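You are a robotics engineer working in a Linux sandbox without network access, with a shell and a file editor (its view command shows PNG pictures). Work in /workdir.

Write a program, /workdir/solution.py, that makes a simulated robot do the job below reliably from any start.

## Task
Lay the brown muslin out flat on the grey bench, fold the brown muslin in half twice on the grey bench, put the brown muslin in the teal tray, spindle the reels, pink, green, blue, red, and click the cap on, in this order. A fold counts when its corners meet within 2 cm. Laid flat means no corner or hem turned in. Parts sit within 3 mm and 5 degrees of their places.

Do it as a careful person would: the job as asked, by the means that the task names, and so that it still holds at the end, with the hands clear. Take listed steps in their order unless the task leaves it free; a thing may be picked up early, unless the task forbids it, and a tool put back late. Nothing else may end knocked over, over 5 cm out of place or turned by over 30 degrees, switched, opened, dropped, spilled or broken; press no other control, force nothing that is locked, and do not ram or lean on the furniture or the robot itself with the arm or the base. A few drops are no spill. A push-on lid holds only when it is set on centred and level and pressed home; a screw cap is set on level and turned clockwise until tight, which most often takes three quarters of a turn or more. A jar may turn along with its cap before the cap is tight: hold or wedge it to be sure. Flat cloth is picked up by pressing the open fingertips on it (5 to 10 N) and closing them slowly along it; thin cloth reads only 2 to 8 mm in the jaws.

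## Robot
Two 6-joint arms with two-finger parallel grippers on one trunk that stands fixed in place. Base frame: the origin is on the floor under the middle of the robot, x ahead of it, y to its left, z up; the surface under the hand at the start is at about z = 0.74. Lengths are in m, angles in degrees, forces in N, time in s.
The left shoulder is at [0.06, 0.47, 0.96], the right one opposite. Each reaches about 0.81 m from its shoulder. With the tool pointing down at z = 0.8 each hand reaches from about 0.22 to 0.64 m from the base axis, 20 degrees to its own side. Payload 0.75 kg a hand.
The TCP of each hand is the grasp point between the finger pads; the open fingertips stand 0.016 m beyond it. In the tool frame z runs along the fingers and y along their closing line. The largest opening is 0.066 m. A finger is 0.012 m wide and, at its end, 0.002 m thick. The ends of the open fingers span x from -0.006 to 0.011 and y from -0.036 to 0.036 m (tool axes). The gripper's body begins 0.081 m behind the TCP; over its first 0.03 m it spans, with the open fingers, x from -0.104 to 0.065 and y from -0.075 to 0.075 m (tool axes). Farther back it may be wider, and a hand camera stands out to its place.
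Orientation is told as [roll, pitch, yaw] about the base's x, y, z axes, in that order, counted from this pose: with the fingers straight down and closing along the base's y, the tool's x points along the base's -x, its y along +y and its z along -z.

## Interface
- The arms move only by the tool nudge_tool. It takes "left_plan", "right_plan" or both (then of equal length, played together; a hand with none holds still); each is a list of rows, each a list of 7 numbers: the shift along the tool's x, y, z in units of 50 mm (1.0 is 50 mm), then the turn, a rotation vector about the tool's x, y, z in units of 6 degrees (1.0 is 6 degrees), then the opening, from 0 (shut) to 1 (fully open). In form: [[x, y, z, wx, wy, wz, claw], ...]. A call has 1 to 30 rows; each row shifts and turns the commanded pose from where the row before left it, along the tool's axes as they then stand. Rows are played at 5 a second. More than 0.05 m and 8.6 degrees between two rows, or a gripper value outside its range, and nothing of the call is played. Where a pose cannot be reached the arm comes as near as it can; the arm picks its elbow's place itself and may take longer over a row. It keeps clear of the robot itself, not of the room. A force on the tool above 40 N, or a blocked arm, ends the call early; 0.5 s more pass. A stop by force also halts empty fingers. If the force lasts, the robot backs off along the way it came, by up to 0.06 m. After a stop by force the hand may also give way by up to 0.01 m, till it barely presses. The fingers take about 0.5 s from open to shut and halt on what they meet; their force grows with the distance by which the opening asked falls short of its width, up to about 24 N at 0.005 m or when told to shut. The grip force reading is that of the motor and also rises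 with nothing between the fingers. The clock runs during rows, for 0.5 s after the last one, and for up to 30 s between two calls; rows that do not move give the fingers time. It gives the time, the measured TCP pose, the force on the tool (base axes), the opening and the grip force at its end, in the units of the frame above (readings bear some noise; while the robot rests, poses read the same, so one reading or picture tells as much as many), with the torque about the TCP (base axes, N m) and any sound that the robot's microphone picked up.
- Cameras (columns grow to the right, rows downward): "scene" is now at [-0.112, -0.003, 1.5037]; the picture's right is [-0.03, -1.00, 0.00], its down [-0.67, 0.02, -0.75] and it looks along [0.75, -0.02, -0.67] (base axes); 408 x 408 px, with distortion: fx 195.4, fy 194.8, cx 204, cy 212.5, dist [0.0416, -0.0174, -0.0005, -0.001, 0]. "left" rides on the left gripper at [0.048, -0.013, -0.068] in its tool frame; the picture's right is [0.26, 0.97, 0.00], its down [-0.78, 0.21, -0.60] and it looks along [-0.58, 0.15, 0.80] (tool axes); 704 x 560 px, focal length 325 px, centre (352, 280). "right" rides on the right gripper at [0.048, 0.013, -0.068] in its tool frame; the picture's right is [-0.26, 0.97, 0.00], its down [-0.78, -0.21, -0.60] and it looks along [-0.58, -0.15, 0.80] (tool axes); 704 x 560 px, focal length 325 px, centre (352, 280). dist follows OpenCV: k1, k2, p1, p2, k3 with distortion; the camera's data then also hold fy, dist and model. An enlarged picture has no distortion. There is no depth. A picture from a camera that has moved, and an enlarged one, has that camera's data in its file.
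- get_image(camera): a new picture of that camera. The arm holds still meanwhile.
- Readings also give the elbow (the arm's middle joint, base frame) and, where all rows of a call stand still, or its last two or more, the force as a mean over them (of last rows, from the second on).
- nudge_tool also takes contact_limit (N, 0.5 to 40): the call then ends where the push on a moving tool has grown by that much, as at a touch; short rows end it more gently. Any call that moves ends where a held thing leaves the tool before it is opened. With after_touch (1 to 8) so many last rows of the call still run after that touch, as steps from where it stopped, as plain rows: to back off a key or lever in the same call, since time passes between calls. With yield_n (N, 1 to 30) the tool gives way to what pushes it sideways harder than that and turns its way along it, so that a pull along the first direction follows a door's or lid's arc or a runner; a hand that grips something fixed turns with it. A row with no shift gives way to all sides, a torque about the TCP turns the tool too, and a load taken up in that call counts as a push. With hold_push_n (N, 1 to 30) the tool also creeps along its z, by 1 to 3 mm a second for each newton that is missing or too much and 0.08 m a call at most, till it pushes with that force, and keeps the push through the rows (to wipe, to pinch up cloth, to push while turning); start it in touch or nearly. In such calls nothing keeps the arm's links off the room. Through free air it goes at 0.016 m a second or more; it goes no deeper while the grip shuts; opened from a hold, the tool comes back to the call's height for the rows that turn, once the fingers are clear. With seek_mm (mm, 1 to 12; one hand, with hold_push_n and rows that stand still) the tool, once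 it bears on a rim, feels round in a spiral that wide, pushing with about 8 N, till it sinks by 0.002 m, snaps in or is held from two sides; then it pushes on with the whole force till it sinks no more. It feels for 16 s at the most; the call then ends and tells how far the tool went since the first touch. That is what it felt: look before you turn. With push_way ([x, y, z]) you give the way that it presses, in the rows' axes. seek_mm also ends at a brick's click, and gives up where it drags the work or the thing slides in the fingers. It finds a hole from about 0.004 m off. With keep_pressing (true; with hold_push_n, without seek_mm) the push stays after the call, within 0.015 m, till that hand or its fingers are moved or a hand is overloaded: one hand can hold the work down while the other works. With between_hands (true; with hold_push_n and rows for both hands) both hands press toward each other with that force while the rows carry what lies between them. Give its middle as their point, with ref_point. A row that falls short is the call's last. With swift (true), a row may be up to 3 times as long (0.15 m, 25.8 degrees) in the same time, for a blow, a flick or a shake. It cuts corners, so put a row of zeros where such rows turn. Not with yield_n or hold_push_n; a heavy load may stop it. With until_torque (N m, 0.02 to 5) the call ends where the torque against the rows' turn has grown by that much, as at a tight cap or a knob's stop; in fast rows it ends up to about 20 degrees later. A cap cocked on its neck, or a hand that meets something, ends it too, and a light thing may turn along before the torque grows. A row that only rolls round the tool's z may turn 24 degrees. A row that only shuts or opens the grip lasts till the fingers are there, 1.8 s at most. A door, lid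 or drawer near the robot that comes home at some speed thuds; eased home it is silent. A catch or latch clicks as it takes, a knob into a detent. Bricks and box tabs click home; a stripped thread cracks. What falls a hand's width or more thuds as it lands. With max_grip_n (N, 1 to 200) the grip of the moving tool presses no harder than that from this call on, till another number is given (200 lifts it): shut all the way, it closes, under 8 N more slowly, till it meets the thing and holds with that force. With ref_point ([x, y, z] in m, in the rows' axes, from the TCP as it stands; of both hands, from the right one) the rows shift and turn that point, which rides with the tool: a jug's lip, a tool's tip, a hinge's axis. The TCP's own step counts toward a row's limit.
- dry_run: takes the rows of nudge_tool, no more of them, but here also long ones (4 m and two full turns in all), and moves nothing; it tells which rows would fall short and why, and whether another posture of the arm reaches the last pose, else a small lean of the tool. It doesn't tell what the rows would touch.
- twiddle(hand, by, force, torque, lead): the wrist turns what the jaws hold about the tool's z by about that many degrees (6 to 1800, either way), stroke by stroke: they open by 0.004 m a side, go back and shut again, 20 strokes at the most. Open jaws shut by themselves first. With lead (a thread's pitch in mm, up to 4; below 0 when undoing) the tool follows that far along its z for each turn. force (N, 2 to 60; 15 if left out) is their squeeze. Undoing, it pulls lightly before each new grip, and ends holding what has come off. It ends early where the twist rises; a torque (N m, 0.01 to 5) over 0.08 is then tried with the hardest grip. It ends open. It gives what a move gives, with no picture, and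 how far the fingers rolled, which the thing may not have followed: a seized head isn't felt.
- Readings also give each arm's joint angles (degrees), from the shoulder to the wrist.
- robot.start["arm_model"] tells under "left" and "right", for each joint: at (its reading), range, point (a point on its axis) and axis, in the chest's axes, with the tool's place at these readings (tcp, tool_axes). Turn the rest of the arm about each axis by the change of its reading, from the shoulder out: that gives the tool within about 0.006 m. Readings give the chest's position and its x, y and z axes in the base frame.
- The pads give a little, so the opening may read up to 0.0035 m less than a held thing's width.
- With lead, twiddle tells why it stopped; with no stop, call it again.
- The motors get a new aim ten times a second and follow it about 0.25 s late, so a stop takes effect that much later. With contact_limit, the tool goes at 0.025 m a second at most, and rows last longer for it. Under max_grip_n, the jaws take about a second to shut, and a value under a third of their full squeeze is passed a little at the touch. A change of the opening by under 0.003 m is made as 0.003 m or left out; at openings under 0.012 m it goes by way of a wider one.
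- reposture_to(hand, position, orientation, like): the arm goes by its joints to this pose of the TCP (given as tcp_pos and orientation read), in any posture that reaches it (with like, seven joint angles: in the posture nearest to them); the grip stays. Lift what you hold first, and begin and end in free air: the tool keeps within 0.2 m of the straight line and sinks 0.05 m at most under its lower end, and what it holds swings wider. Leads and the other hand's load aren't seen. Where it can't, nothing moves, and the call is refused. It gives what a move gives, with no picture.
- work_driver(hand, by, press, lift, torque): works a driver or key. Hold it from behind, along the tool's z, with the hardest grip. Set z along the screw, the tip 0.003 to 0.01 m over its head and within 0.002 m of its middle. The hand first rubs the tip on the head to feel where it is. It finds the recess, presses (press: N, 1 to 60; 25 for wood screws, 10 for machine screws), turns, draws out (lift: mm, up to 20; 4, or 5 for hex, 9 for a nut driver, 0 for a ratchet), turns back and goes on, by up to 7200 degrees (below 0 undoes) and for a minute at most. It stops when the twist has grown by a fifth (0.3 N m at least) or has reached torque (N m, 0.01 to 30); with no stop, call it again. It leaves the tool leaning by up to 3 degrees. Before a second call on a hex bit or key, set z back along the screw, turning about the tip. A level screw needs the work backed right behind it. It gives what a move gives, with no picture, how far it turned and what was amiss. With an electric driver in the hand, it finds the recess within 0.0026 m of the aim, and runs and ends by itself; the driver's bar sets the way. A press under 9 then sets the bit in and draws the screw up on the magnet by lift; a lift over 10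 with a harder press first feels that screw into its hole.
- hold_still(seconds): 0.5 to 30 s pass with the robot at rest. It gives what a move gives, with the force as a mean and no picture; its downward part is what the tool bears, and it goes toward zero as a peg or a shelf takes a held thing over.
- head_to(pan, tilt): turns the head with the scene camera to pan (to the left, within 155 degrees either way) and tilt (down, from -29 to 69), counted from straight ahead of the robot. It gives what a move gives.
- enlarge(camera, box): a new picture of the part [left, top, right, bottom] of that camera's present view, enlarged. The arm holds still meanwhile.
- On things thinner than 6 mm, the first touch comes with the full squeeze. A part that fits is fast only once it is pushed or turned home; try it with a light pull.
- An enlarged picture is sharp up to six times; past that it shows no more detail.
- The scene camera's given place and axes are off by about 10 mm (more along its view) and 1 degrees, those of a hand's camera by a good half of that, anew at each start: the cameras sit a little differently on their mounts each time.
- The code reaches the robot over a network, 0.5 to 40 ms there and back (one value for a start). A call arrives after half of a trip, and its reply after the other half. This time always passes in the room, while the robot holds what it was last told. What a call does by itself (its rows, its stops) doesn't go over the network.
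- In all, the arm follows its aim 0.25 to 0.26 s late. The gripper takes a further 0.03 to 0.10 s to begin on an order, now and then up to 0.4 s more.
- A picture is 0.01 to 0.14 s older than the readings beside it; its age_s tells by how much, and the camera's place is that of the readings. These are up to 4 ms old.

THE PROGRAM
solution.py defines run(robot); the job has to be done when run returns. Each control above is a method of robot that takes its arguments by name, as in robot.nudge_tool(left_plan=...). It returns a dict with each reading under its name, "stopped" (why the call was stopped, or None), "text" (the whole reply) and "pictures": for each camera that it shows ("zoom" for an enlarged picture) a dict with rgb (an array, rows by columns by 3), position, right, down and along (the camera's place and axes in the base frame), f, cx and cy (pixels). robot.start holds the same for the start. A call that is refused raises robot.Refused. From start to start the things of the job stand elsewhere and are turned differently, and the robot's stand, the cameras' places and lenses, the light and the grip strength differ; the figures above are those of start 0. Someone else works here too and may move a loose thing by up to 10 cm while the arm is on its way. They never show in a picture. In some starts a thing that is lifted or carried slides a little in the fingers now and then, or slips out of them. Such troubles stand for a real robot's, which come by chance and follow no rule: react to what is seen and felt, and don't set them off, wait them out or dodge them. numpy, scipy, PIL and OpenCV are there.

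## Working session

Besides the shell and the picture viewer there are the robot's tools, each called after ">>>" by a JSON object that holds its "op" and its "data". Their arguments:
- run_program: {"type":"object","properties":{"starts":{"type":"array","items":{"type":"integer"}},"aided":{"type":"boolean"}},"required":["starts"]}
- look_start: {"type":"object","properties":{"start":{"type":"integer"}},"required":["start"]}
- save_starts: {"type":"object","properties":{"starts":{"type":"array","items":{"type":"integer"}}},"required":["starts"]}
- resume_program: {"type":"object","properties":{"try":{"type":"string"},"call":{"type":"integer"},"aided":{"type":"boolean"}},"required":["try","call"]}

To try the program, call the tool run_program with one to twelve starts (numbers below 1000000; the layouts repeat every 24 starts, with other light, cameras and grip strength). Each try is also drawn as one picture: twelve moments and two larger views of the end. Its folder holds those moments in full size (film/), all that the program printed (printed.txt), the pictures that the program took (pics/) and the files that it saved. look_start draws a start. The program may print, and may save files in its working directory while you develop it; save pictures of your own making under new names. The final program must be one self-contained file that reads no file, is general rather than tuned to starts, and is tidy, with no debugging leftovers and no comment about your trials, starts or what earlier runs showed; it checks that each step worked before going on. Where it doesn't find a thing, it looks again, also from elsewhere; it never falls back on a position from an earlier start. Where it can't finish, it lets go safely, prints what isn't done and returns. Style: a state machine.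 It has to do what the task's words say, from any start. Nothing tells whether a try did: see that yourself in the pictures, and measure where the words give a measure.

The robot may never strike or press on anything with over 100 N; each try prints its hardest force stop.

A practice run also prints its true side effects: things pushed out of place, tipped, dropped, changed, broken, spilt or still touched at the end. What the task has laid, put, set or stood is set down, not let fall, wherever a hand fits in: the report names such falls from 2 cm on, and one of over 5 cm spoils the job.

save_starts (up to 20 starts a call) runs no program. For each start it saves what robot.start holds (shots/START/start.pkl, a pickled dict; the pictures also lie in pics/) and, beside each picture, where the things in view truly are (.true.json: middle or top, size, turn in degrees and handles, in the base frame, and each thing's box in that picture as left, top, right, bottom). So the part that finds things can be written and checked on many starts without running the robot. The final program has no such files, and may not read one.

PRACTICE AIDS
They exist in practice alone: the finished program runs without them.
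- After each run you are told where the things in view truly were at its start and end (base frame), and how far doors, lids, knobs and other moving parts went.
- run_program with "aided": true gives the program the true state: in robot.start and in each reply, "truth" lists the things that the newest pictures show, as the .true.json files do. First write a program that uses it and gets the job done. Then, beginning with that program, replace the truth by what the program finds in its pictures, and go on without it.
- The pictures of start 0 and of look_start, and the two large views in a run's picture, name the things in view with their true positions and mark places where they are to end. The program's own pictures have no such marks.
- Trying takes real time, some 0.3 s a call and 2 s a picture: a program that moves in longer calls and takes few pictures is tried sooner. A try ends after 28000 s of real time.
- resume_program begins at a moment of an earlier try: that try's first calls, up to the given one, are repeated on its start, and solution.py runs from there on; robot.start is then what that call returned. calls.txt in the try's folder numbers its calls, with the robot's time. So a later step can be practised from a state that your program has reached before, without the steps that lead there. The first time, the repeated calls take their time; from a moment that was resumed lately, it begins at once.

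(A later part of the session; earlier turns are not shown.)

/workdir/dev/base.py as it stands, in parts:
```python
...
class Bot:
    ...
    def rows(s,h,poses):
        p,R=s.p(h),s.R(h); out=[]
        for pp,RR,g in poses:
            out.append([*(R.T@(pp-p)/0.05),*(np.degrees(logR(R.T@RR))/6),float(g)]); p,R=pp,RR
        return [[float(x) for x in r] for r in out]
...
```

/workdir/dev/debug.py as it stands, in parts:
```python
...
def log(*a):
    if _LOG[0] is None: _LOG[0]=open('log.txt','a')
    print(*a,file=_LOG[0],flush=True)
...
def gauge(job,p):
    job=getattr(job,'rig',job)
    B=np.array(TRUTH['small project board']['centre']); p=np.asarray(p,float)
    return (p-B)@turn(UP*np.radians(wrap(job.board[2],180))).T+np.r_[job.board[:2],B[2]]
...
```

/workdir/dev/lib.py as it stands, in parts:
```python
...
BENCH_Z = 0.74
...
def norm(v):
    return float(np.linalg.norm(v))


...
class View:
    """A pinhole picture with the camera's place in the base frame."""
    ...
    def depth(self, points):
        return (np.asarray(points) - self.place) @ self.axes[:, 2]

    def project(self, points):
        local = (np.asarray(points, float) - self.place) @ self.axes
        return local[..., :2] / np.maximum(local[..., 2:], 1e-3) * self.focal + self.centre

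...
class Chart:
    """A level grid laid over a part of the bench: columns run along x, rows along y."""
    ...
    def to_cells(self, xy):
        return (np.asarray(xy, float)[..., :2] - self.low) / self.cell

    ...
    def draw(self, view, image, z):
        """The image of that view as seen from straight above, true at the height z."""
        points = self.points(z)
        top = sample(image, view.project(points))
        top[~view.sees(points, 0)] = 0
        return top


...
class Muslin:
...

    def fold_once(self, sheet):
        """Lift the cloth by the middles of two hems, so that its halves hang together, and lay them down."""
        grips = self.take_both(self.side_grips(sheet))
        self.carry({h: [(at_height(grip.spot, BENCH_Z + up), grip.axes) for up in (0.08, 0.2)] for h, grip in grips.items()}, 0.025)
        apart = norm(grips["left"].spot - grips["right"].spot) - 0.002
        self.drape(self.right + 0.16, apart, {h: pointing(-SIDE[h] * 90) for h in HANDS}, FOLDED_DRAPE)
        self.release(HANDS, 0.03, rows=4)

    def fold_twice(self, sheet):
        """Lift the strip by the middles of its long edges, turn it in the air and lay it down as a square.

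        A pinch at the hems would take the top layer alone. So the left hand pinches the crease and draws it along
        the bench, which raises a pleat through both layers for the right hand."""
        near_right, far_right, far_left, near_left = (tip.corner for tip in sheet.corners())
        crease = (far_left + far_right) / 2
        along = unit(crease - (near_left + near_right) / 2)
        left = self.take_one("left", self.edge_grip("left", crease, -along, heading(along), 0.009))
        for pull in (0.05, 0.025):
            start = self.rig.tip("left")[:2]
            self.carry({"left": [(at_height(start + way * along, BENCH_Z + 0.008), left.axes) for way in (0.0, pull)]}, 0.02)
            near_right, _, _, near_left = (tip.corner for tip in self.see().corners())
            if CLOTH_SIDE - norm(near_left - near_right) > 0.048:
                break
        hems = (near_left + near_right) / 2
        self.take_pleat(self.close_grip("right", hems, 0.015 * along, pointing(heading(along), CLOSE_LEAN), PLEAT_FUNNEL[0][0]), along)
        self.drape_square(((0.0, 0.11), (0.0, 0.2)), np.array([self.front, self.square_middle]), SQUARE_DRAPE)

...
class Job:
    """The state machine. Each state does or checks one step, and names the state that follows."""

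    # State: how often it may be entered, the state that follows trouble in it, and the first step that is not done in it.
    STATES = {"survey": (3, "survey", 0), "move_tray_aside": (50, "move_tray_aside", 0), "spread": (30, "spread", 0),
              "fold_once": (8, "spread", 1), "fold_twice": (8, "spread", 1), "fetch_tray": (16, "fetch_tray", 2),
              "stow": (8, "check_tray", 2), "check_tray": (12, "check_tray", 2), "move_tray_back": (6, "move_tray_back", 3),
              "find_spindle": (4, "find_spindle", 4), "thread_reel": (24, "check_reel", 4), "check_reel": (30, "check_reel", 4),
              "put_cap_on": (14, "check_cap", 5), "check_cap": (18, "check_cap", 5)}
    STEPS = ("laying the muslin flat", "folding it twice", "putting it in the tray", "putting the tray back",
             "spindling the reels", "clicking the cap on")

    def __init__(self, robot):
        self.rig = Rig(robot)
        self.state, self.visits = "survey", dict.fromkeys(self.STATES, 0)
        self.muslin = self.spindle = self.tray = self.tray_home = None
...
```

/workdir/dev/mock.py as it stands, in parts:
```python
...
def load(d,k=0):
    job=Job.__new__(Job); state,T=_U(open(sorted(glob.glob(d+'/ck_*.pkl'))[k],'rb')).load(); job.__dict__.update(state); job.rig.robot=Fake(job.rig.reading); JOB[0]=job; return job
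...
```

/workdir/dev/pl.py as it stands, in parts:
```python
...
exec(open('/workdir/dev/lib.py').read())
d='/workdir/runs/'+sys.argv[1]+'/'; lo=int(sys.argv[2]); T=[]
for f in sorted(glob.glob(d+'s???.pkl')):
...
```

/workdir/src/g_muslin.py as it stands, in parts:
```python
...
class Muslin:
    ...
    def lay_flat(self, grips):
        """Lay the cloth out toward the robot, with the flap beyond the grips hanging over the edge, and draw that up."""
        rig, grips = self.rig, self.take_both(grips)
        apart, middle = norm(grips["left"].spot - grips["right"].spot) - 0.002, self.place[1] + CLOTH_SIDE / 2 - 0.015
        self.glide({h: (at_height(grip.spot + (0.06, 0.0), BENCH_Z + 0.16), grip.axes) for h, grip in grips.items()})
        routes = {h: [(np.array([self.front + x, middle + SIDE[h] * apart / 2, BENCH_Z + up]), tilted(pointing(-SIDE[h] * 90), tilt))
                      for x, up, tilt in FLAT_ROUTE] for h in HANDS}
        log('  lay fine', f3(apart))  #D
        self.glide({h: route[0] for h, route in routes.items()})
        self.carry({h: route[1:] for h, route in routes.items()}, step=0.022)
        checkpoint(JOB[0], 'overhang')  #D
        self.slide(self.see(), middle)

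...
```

```bash
cd /workdir; for s in 0 1 2 3 4 5 8 9 12 14 17 21; do echo "--- $s: $(awk '$2!="spread" && $2!="move_tray_aside" {printf "%s@%d ", $2, $3}' runs/145_start$s/ck.txt | sed 's/triangle/T/g; s/overhang/O/g; s/gripped/g/g; s/fold_once/F1/g; s/fold_twice/F2/g; s/fetch_tray/ft/g; s/thread_reel/tr/g; s/check_reel/cr/g')"; grep -h "TROUBLE\|Traceback" runs/145_start$s/log.txt | cut -c1-110 | sort | uniq -c; done
```

```text
--- 0: T@156 T@255 T@372 O@448 F1@473 g@498 F2@516 g2@548 ft@568 ft@587 T@955 T@1165 
      1 TROUBLE spread the muslin does not trail out
      1 TROUBLE spread the right hand cannot reach [0.6  0.04 0.75]
--- 1: T@223 T@326 O@460 F1@485 g@514 F2@530 g2@556 ft@581 ft@600 stow@600 g3@640 check_tray@661 T@817 T@911 O@977 O@1036 F1@1060 g@1094 F2@1115 g2@1160 
      1 TROUBLE fold_twice the muslin slipped out of the fingers
      1 TROUBLE spread the muslin slipped out of the fingers
--- 2: T@223 O@293 O@355 O@415 O@519 F1@543 g@575 F2@594 T@763 T@906 O@982 O@1045 O@1107 
      1 TROUBLE fold_twice the fingers did not catch all layers
--- 3: T@193 T@294 O@370 O@431 O@488 O@651 O@708 T@849 O@924 O@985 O@1045 
--- 4: T@149 O@218 O@275 O@332 O@447 O@506 T@749 O@821 O@884 O@944 O@1050 O@1114 
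      1 TROUBLE spread the muslin slipped out of the fingers
--- 5: T@166 T@268 O@345 F1@369 g@401 F2@418 T@560 T@797 T@974 O@1094 O@1151 
      1 TROUBLE fold_twice the fingers did not catch all layers
--- 8: T@155 O@227 O@284 O@346 O@452 O@527 T@789 O@999 F1@1023 g@1047 F2@1070 g2@1101 ft@1122 T@1183 
      1 TROUBLE spread the muslin slipped out of the fingers
--- 9: T@297 T@402 O@474 F1@499 g@529 F2@546 g2@577 ft@599 ft@618 stow@618 g3@649 check_tray@680 T@928 O@995 O@1058 O@1120 
      2 TROUBLE spread the muslin slipped out of the fingers
--- 12: T@179 O@249 O@310 O@366 O@469 O@528 T@709 O@786 F1@810 g@834 F2@856 g2@885 ft@904 ft@922 stow@922 g3@952 check_tray@972 move_tray_back@972 move_tray_back@987 find_spindle@987 tr@990 cr@1020 tr@1022 cr@1057 tr@1059 cr@1086 tr@1088 cr@1121 put_cap_on@1123 put_cap_on@1156 
      1 TROUBLE spread the muslin slipped out of the fingers
--- 14: T@186 T@290 O@404 F1@428 g@455 F2@472 g2@503 ft@523 ft@541 stow@541 g3@565 check_tray@586 move_tray_back@586 move_tray_back@600 find_spindle@600 tr@603 cr@642 tr@644 cr@674 tr@677 cr@709 tr@711 cr@743 put_cap_on@745 check_cap@777 put_cap_on@782 put_cap_on@825 put_cap_on@870 check_cap@924 put_cap_on@931 check_cap@1024 check_cap@1042 check_cap@1059 check_cap@1077 check_cap@1094 check_cap@1111 check_cap@1129 check_cap@1146 check_cap@1164 
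      8 TROUBLE check_cap the end of the spindle is not in sight
      1 TROUBLE put_cap_on a hand did not get to its goal (stopped in row 23 (right hand): the held thing left the too
      1 TROUBLE put_cap_on the cap does not go on the rod
      1 TROUBLE put_cap_on the cap part has swung round in the jaws
      1 TROUBLE spread the right hand cannot reach [0.61 0.04 0.75]
--- 17: T@202 O@276 F1@300 g@325 F2@342 T@476 T@586 T@684 O@773 O@914 F1@938 g@962 F2@980 g2@1013 ft@1037 ft@1056 ft@1068 stow@1068 g3@1092 check_tray@1112 move_tray_back@1112 move_tray_back@1128 find_spindle@1128 tr@1131 cr@1160 
      1 TROUBLE fold_twice the fingers did not catch all layers
--- 21: T@230 O@301 O@359 O@417 T@657 O@731 O@790 O@850 O@1004 O@1068 T@1204 
      1 TROUBLE spread the fingers did not catch the muslin
      1 TROUBLE spread the muslin slipped out of the fingers
```

```bash
cd /workdir; cat dev/cyc.py; python dev/cyc.py runs/145_start{0,1,2,3}
```

```text
# each cycle: trail (with the right hand's spot), triangle (left hand's spot), rough lay
import sys,pickle,glob,os,re,numpy as np,cv2
exec(open('/workdir/dev/lib.py').read())
cell=float(os.environ.get('CELL',0.0025)); rows=[]
def crop(d,n,spots,tag):
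    D,T=pickle.load(open(f'{d}/{n}.pkl','rb')); v=View.__new__(View); v.__dict__=D
    c=np.array(T['brown muslin']['centre'][:2]); ch=Chart(c-(0.19,0.26),c+(0.19,0.26),cell); ch.shape=(int(0.52/cell),int(0.38/cell))
    im=ch.draw(v,v.rgb,BENCH_Z)
    for p in np.array(T['brown muslin']['own_corners']): cv2.circle(im,tuple(int(a) for a in ch.to_cells(p)),2,(0,0,255),-1)
    for p in spots: cv2.circle(im,tuple(int(a) for a in ch.to_cells(p)),4,(255,0,0),1)
    im=np.ascontiguousarray(im.transpose(1,0,2)[::-1,::-1,::-1]); cv2.putText(im,tag,(2,12),0,0.4,(0,0,255),1); return im
for d in sys.argv[1:]:
    ev=[]
    for l in open(d+'/log.txt'):
        if re.match(r's\d+ share',l): ev.append([l.split()[0],[],''])
        elif l.startswith('  pressed') and ev: ev[-1][1].append(eval(re.search(r'\[[^\]]*\]',l).group()))
        elif l.startswith('  trail') and ev: ev[-1][2]='t'
        elif l.startswith('  lay rough') and ev: ev[-1][2]='r'
    for i in range(len(ev)-2):
        if ev[i][2]=='t' and ev[i+1][2]=='r': rows+=[crop(d,e[0],e[1],d.split('/')[-1].replace('_start',' ')+':'+e[0][1:]) for e in ev[i:i+3]]
n=int(os.environ.get('N',9))
cv2.imwrite('/workdir/view/a.png',np.vstack([np.hstack((rows[i:i+n]+[np.zeros_like(rows[0])]*n)[:n]) for i in range(0,len(rows),n)]))
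```

```bash
cd /workdir; cat > dev/seq.py <<'EOF'
# all scene snapshots of a run as top views: python dev/seq.py 145_start3[:a-b] ...
import sys,pickle,glob,os,re,numpy as np,cv2
exec(open('/workdir/dev/lib.py').read())
cell=float(os.environ.get('CELL',0.0022)); rows=[]
for a in sys.argv[1:]:
    d,_,r=a.partition(':'); lo,hi=map(int,r.split('-')) if r else (0,9999); d='/workdir/runs/'+d
    ev=[]
    for l in open(d+'/log.txt'):
        if re.match(r's\d+ share',l): ev.append([l.split()[0],[],''])
        elif l.startswith('  pressed') and ev: ev[-1][1].append(eval(re.search(r'\[[^\]]*\]',l).group()))
        elif ev:
            for k,t in (('  trail','t'),('  lay rough','R'),('  lay fine','F'),('  drawn','S'),('TROUBLE','!'),('   folded','f')):
                if l.startswith(k): ev[-1][2]+=t
    for n,spots,tag in ev:
        if not lo<=int(n[1:])<=hi or not (spots or tag or os.environ.get('ALL')): continue
        if os.environ.get('ONLY') and not set(tag)&set(os.environ['ONLY']): continue
        D,T=pickle.load(open(f'{d}/{n}.pkl','rb')); v=View.__new__(View); v.__dict__=D
        fr,ri=(0.28,-0.1) if T['small project board']['centre'][0]>0.45 else (0.228,-0.05)
        ch=Chart(np.array([fr-0.03,ri-0.04]),np.array([fr+0.42,ri+0.44]),cell); ch.shape=(int(0.48/cell),int(0.45/cell))
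        im=ch.draw(v,v.rgb,BENCH_Z)
        for p in np.array(T['brown muslin']['own_corners']): cv2.circle(im,tuple(int(a) for a in ch.to_cells(p)),2,(0,0,255),-1)
        for p in spots: cv2.circle(im,tuple(int(a) for a in ch.to_cells(p)),4,(255,0,0),1)
        im=np.ascontiguousarray(im.transpose(1,0,2)[::-1,::-1,::-1]); cv2.putText(im,f"{d.split('start')[-1]}:{n[1:]} {tag}",(2,12),0,0.45,(0,0,255),1); rows.append(im)
n=int(os.environ.get('N',7))
cv2.imwrite('/workdir/view/a.png',np.vstack([np.hstack((rows[i:i+n]+[np.zeros_like(rows[0])]*n)[:n]) for i in range(0,len(rows),n)]))
EOF
export OMP_NUM_THREADS=1; python dev/seq.py 145_start3:0-480 145_start4:0-400
```

```text
(no output)
```

View /workdir/view/a.png

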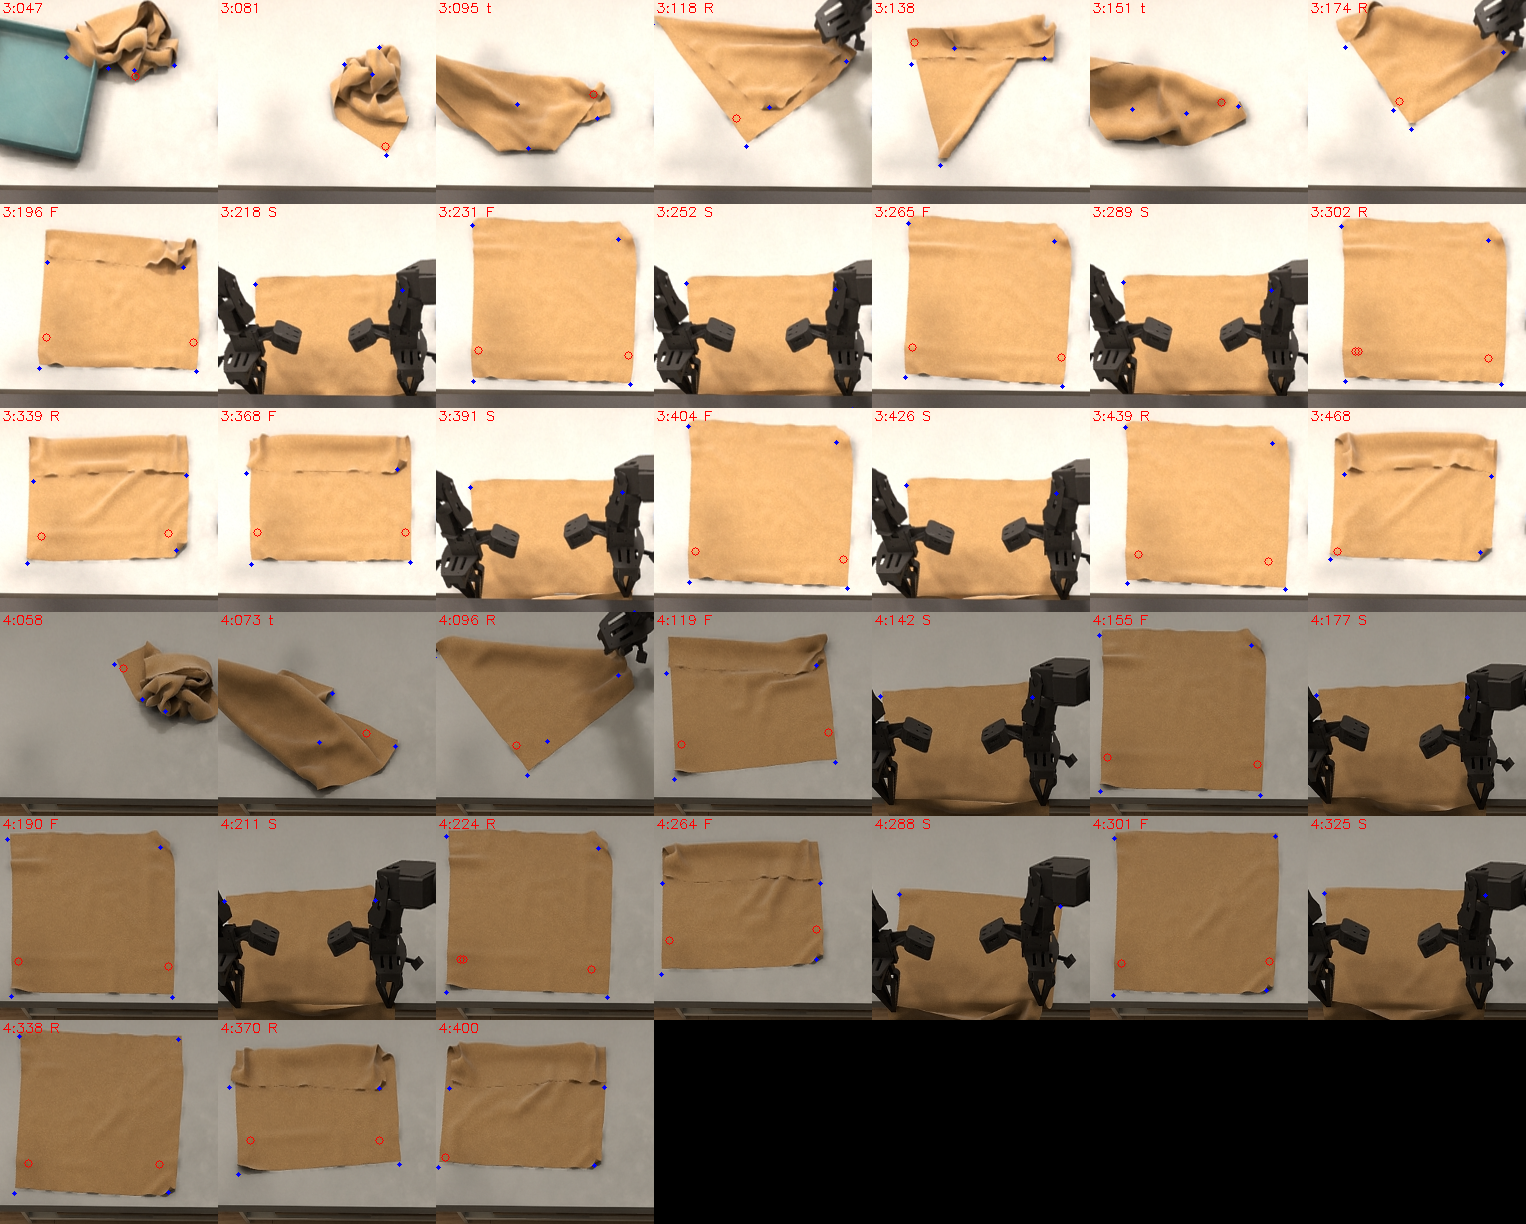

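```bash
cd /workdir; export OMP_NUM_THREADS=1; ONLY=tRF N=8 CELL=0.0026 python dev/seq.py 145_start2 145_start8 145_start12 145_start21:0-500
```

```text
(no output)
```

View /workdir/view/a.png

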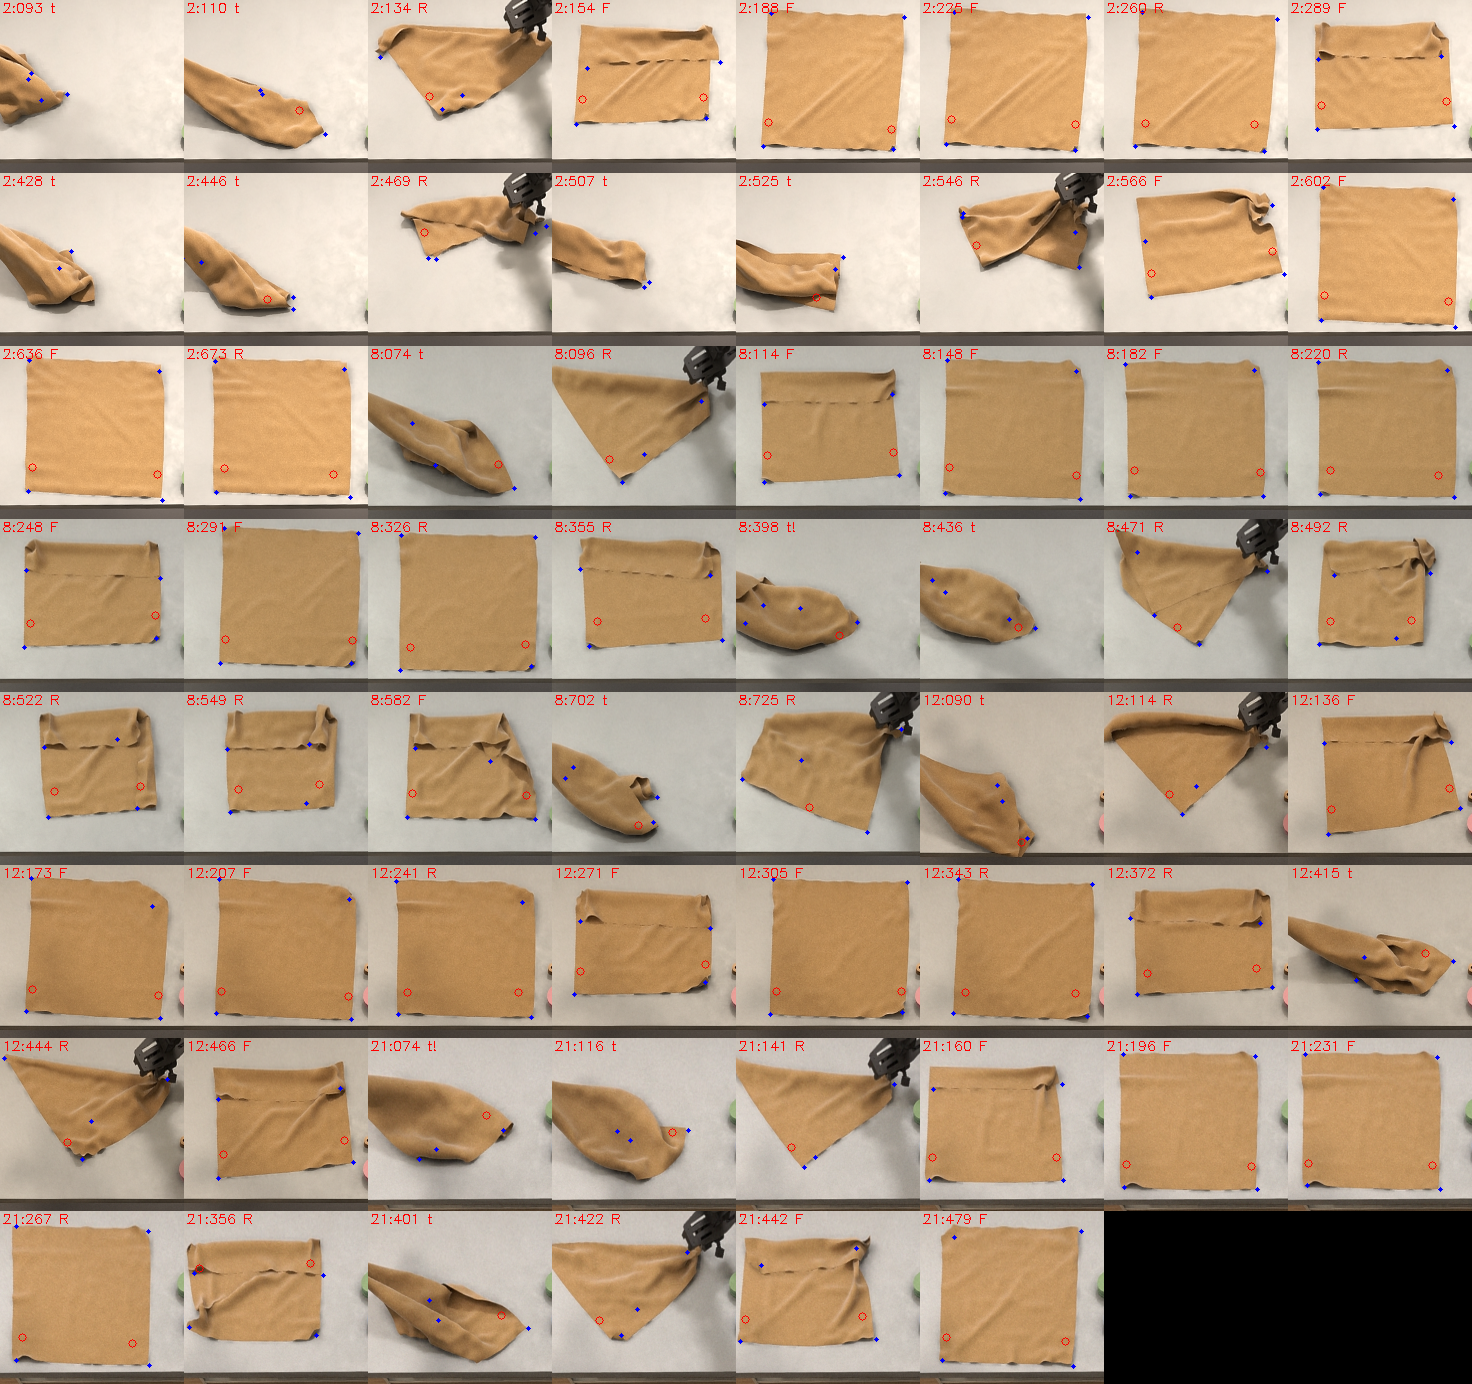

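```bash
cd /workdir; export OMP_NUM_THREADS=1; cat > /tmp/v1.py <<'EOF'
import sys,pickle,glob,os,re,numpy as np,cv2
exec(open('/workdir/dev/lib.py').read())
rows=[]
def crop(d,n,p,r=0.075):
    D,T=pickle.load(open(f'{d}/{n}.pkl','rb')); v=View.__new__(View); v.__dict__=D
    C=np.array(T['brown muslin']['own_corners']); k=np.argmin(norm(C[:,:2]-p[:2],axis=1)) if len(p)==2 else None
    c=C[k]; uv=v.project(c); h=int(r*v.focal[0]/v.depth(c)); im=cv2.getRectSubPix(v.rgb,(2*h,2*h),tuple(map(float,uv)))
    im=cv2.resize(im,(250,250),interpolation=cv2.INTER_CUBIC)[...,::-1].copy(); cv2.circle(im,(125,125),2,(255,0,0),-1); cv2.putText(im,f"{d.split('start')[-1]}:{n} z{c[2]}",(2,12),0,0.45,(0,0,255),1); return im
for s,t in ((4,73),(8,74),(12,90),(21,116),(3,151),(17,None),(14,None)):
    d=f'/workdir/runs/145_start{s}'; ev=[]
    for l in open(d+'/log.txt'):
        if re.match(r's\d+ share',l): ev.append([l.split()[0],[],''])
        elif l.startswith('  pressed') and ev: ev[-1][1].append(eval(re.search(r'\[[^\]]*\]',l).group()))
        elif l.startswith('  trail'): ev[-1][2]+='t'
        elif l.startswith('  lay fine'): ev[-1][2]+='F'
    i=[k for k,e in enumerate(ev) if int(e[0][1:])==t][0] if t else [k for k,e in enumerate(ev[:-2]) if 't' in e[2] and 'F' in ev[k+2][2]+ev[k+3][2]][0]
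    fr,ri=(0.28,-0.1) if s in (4,21,17,14) else (0.228,-0.05)
    n=int(ev[i][0][1:]); g=[f for f in sorted(glob.glob(d+'/[gh]*.png')) if n<int(f[-7:-4])<int(ev[i+1][0][1:])]
    j=[k for k in range(i,len(ev)) if 'F' in ev[k][2]][0]
    rows.append(np.hstack([crop(d,ev[i][0],np.array(ev[i][1][0])),cv2.resize(cv2.imread(g[0]),(314,250)),cv2.resize(cv2.imread(g[-1]),(314,250)),crop(d,ev[i+1][0],np.array([fr+0.31,ri+0.04])),crop(d,ev[j][0],np.array([fr+0.28,ri+0.04]))]))
cv2.imwrite('/workdir/view/a.png',np.vstack(rows))
EOF
python /tmp/v1.py
```

```text
Traceback (most recent call last):
  File "/tmp/v1.py", line 20, in <module>
    rows.append(np.hstack([crop(d,ev[i][0],np.array(ev[i][1][0])),cv2.resize(cv2.imread(g[0]),(314,250)),cv2.resize(cv2.imread(g[-1]),(314,250)),crop(d,ev[i+1][0],np.array([fr+0.31,ri+0.04])),crop(d,ev[j][0],np.array([fr+0.28,ri+0.04]))]))
                           ~~~~^^^^^^^^^^^^^^^^^^^^^^^^^^^^^^^^^^
  File "/tmp/v1.py", line 6, in crop
    C=np.array(T['brown muslin']['own_corners']); k=np.argmin(norm(C[:,:2]-p[:2],axis=1)) if len(p)==2 else None
                                                              ~~~~^^^^^^^^^^^^^^^^^^^^^^
TypeError: norm() got an unexpected keyword argument 'axis'
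```

View /workdir/view/a.png

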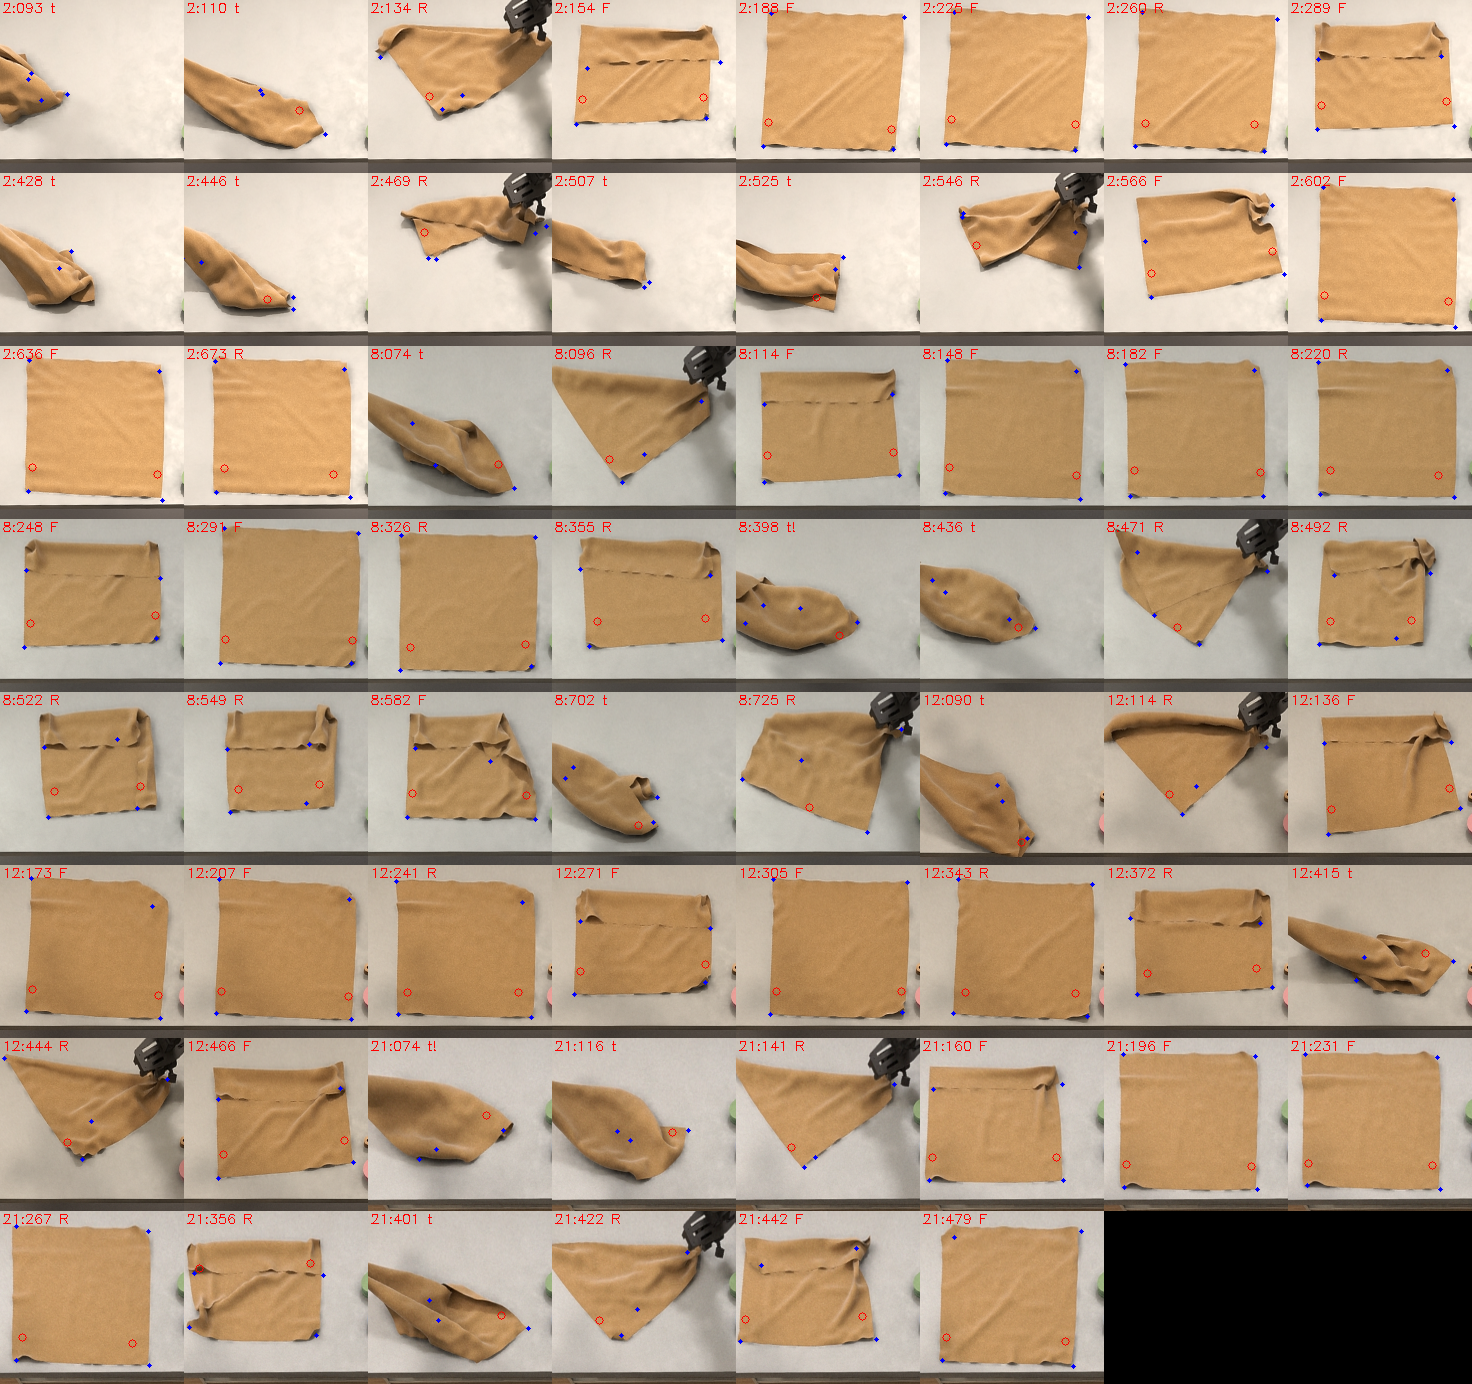

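```bash
cd /workdir; export OMP_NUM_THREADS=1; sed -i 's/np.argmin(norm(C/np.argmin(np.linalg.norm(C/' /tmp/v1.py; rm view/a.png; python /tmp/v1.py
```

```text
(no output)
```

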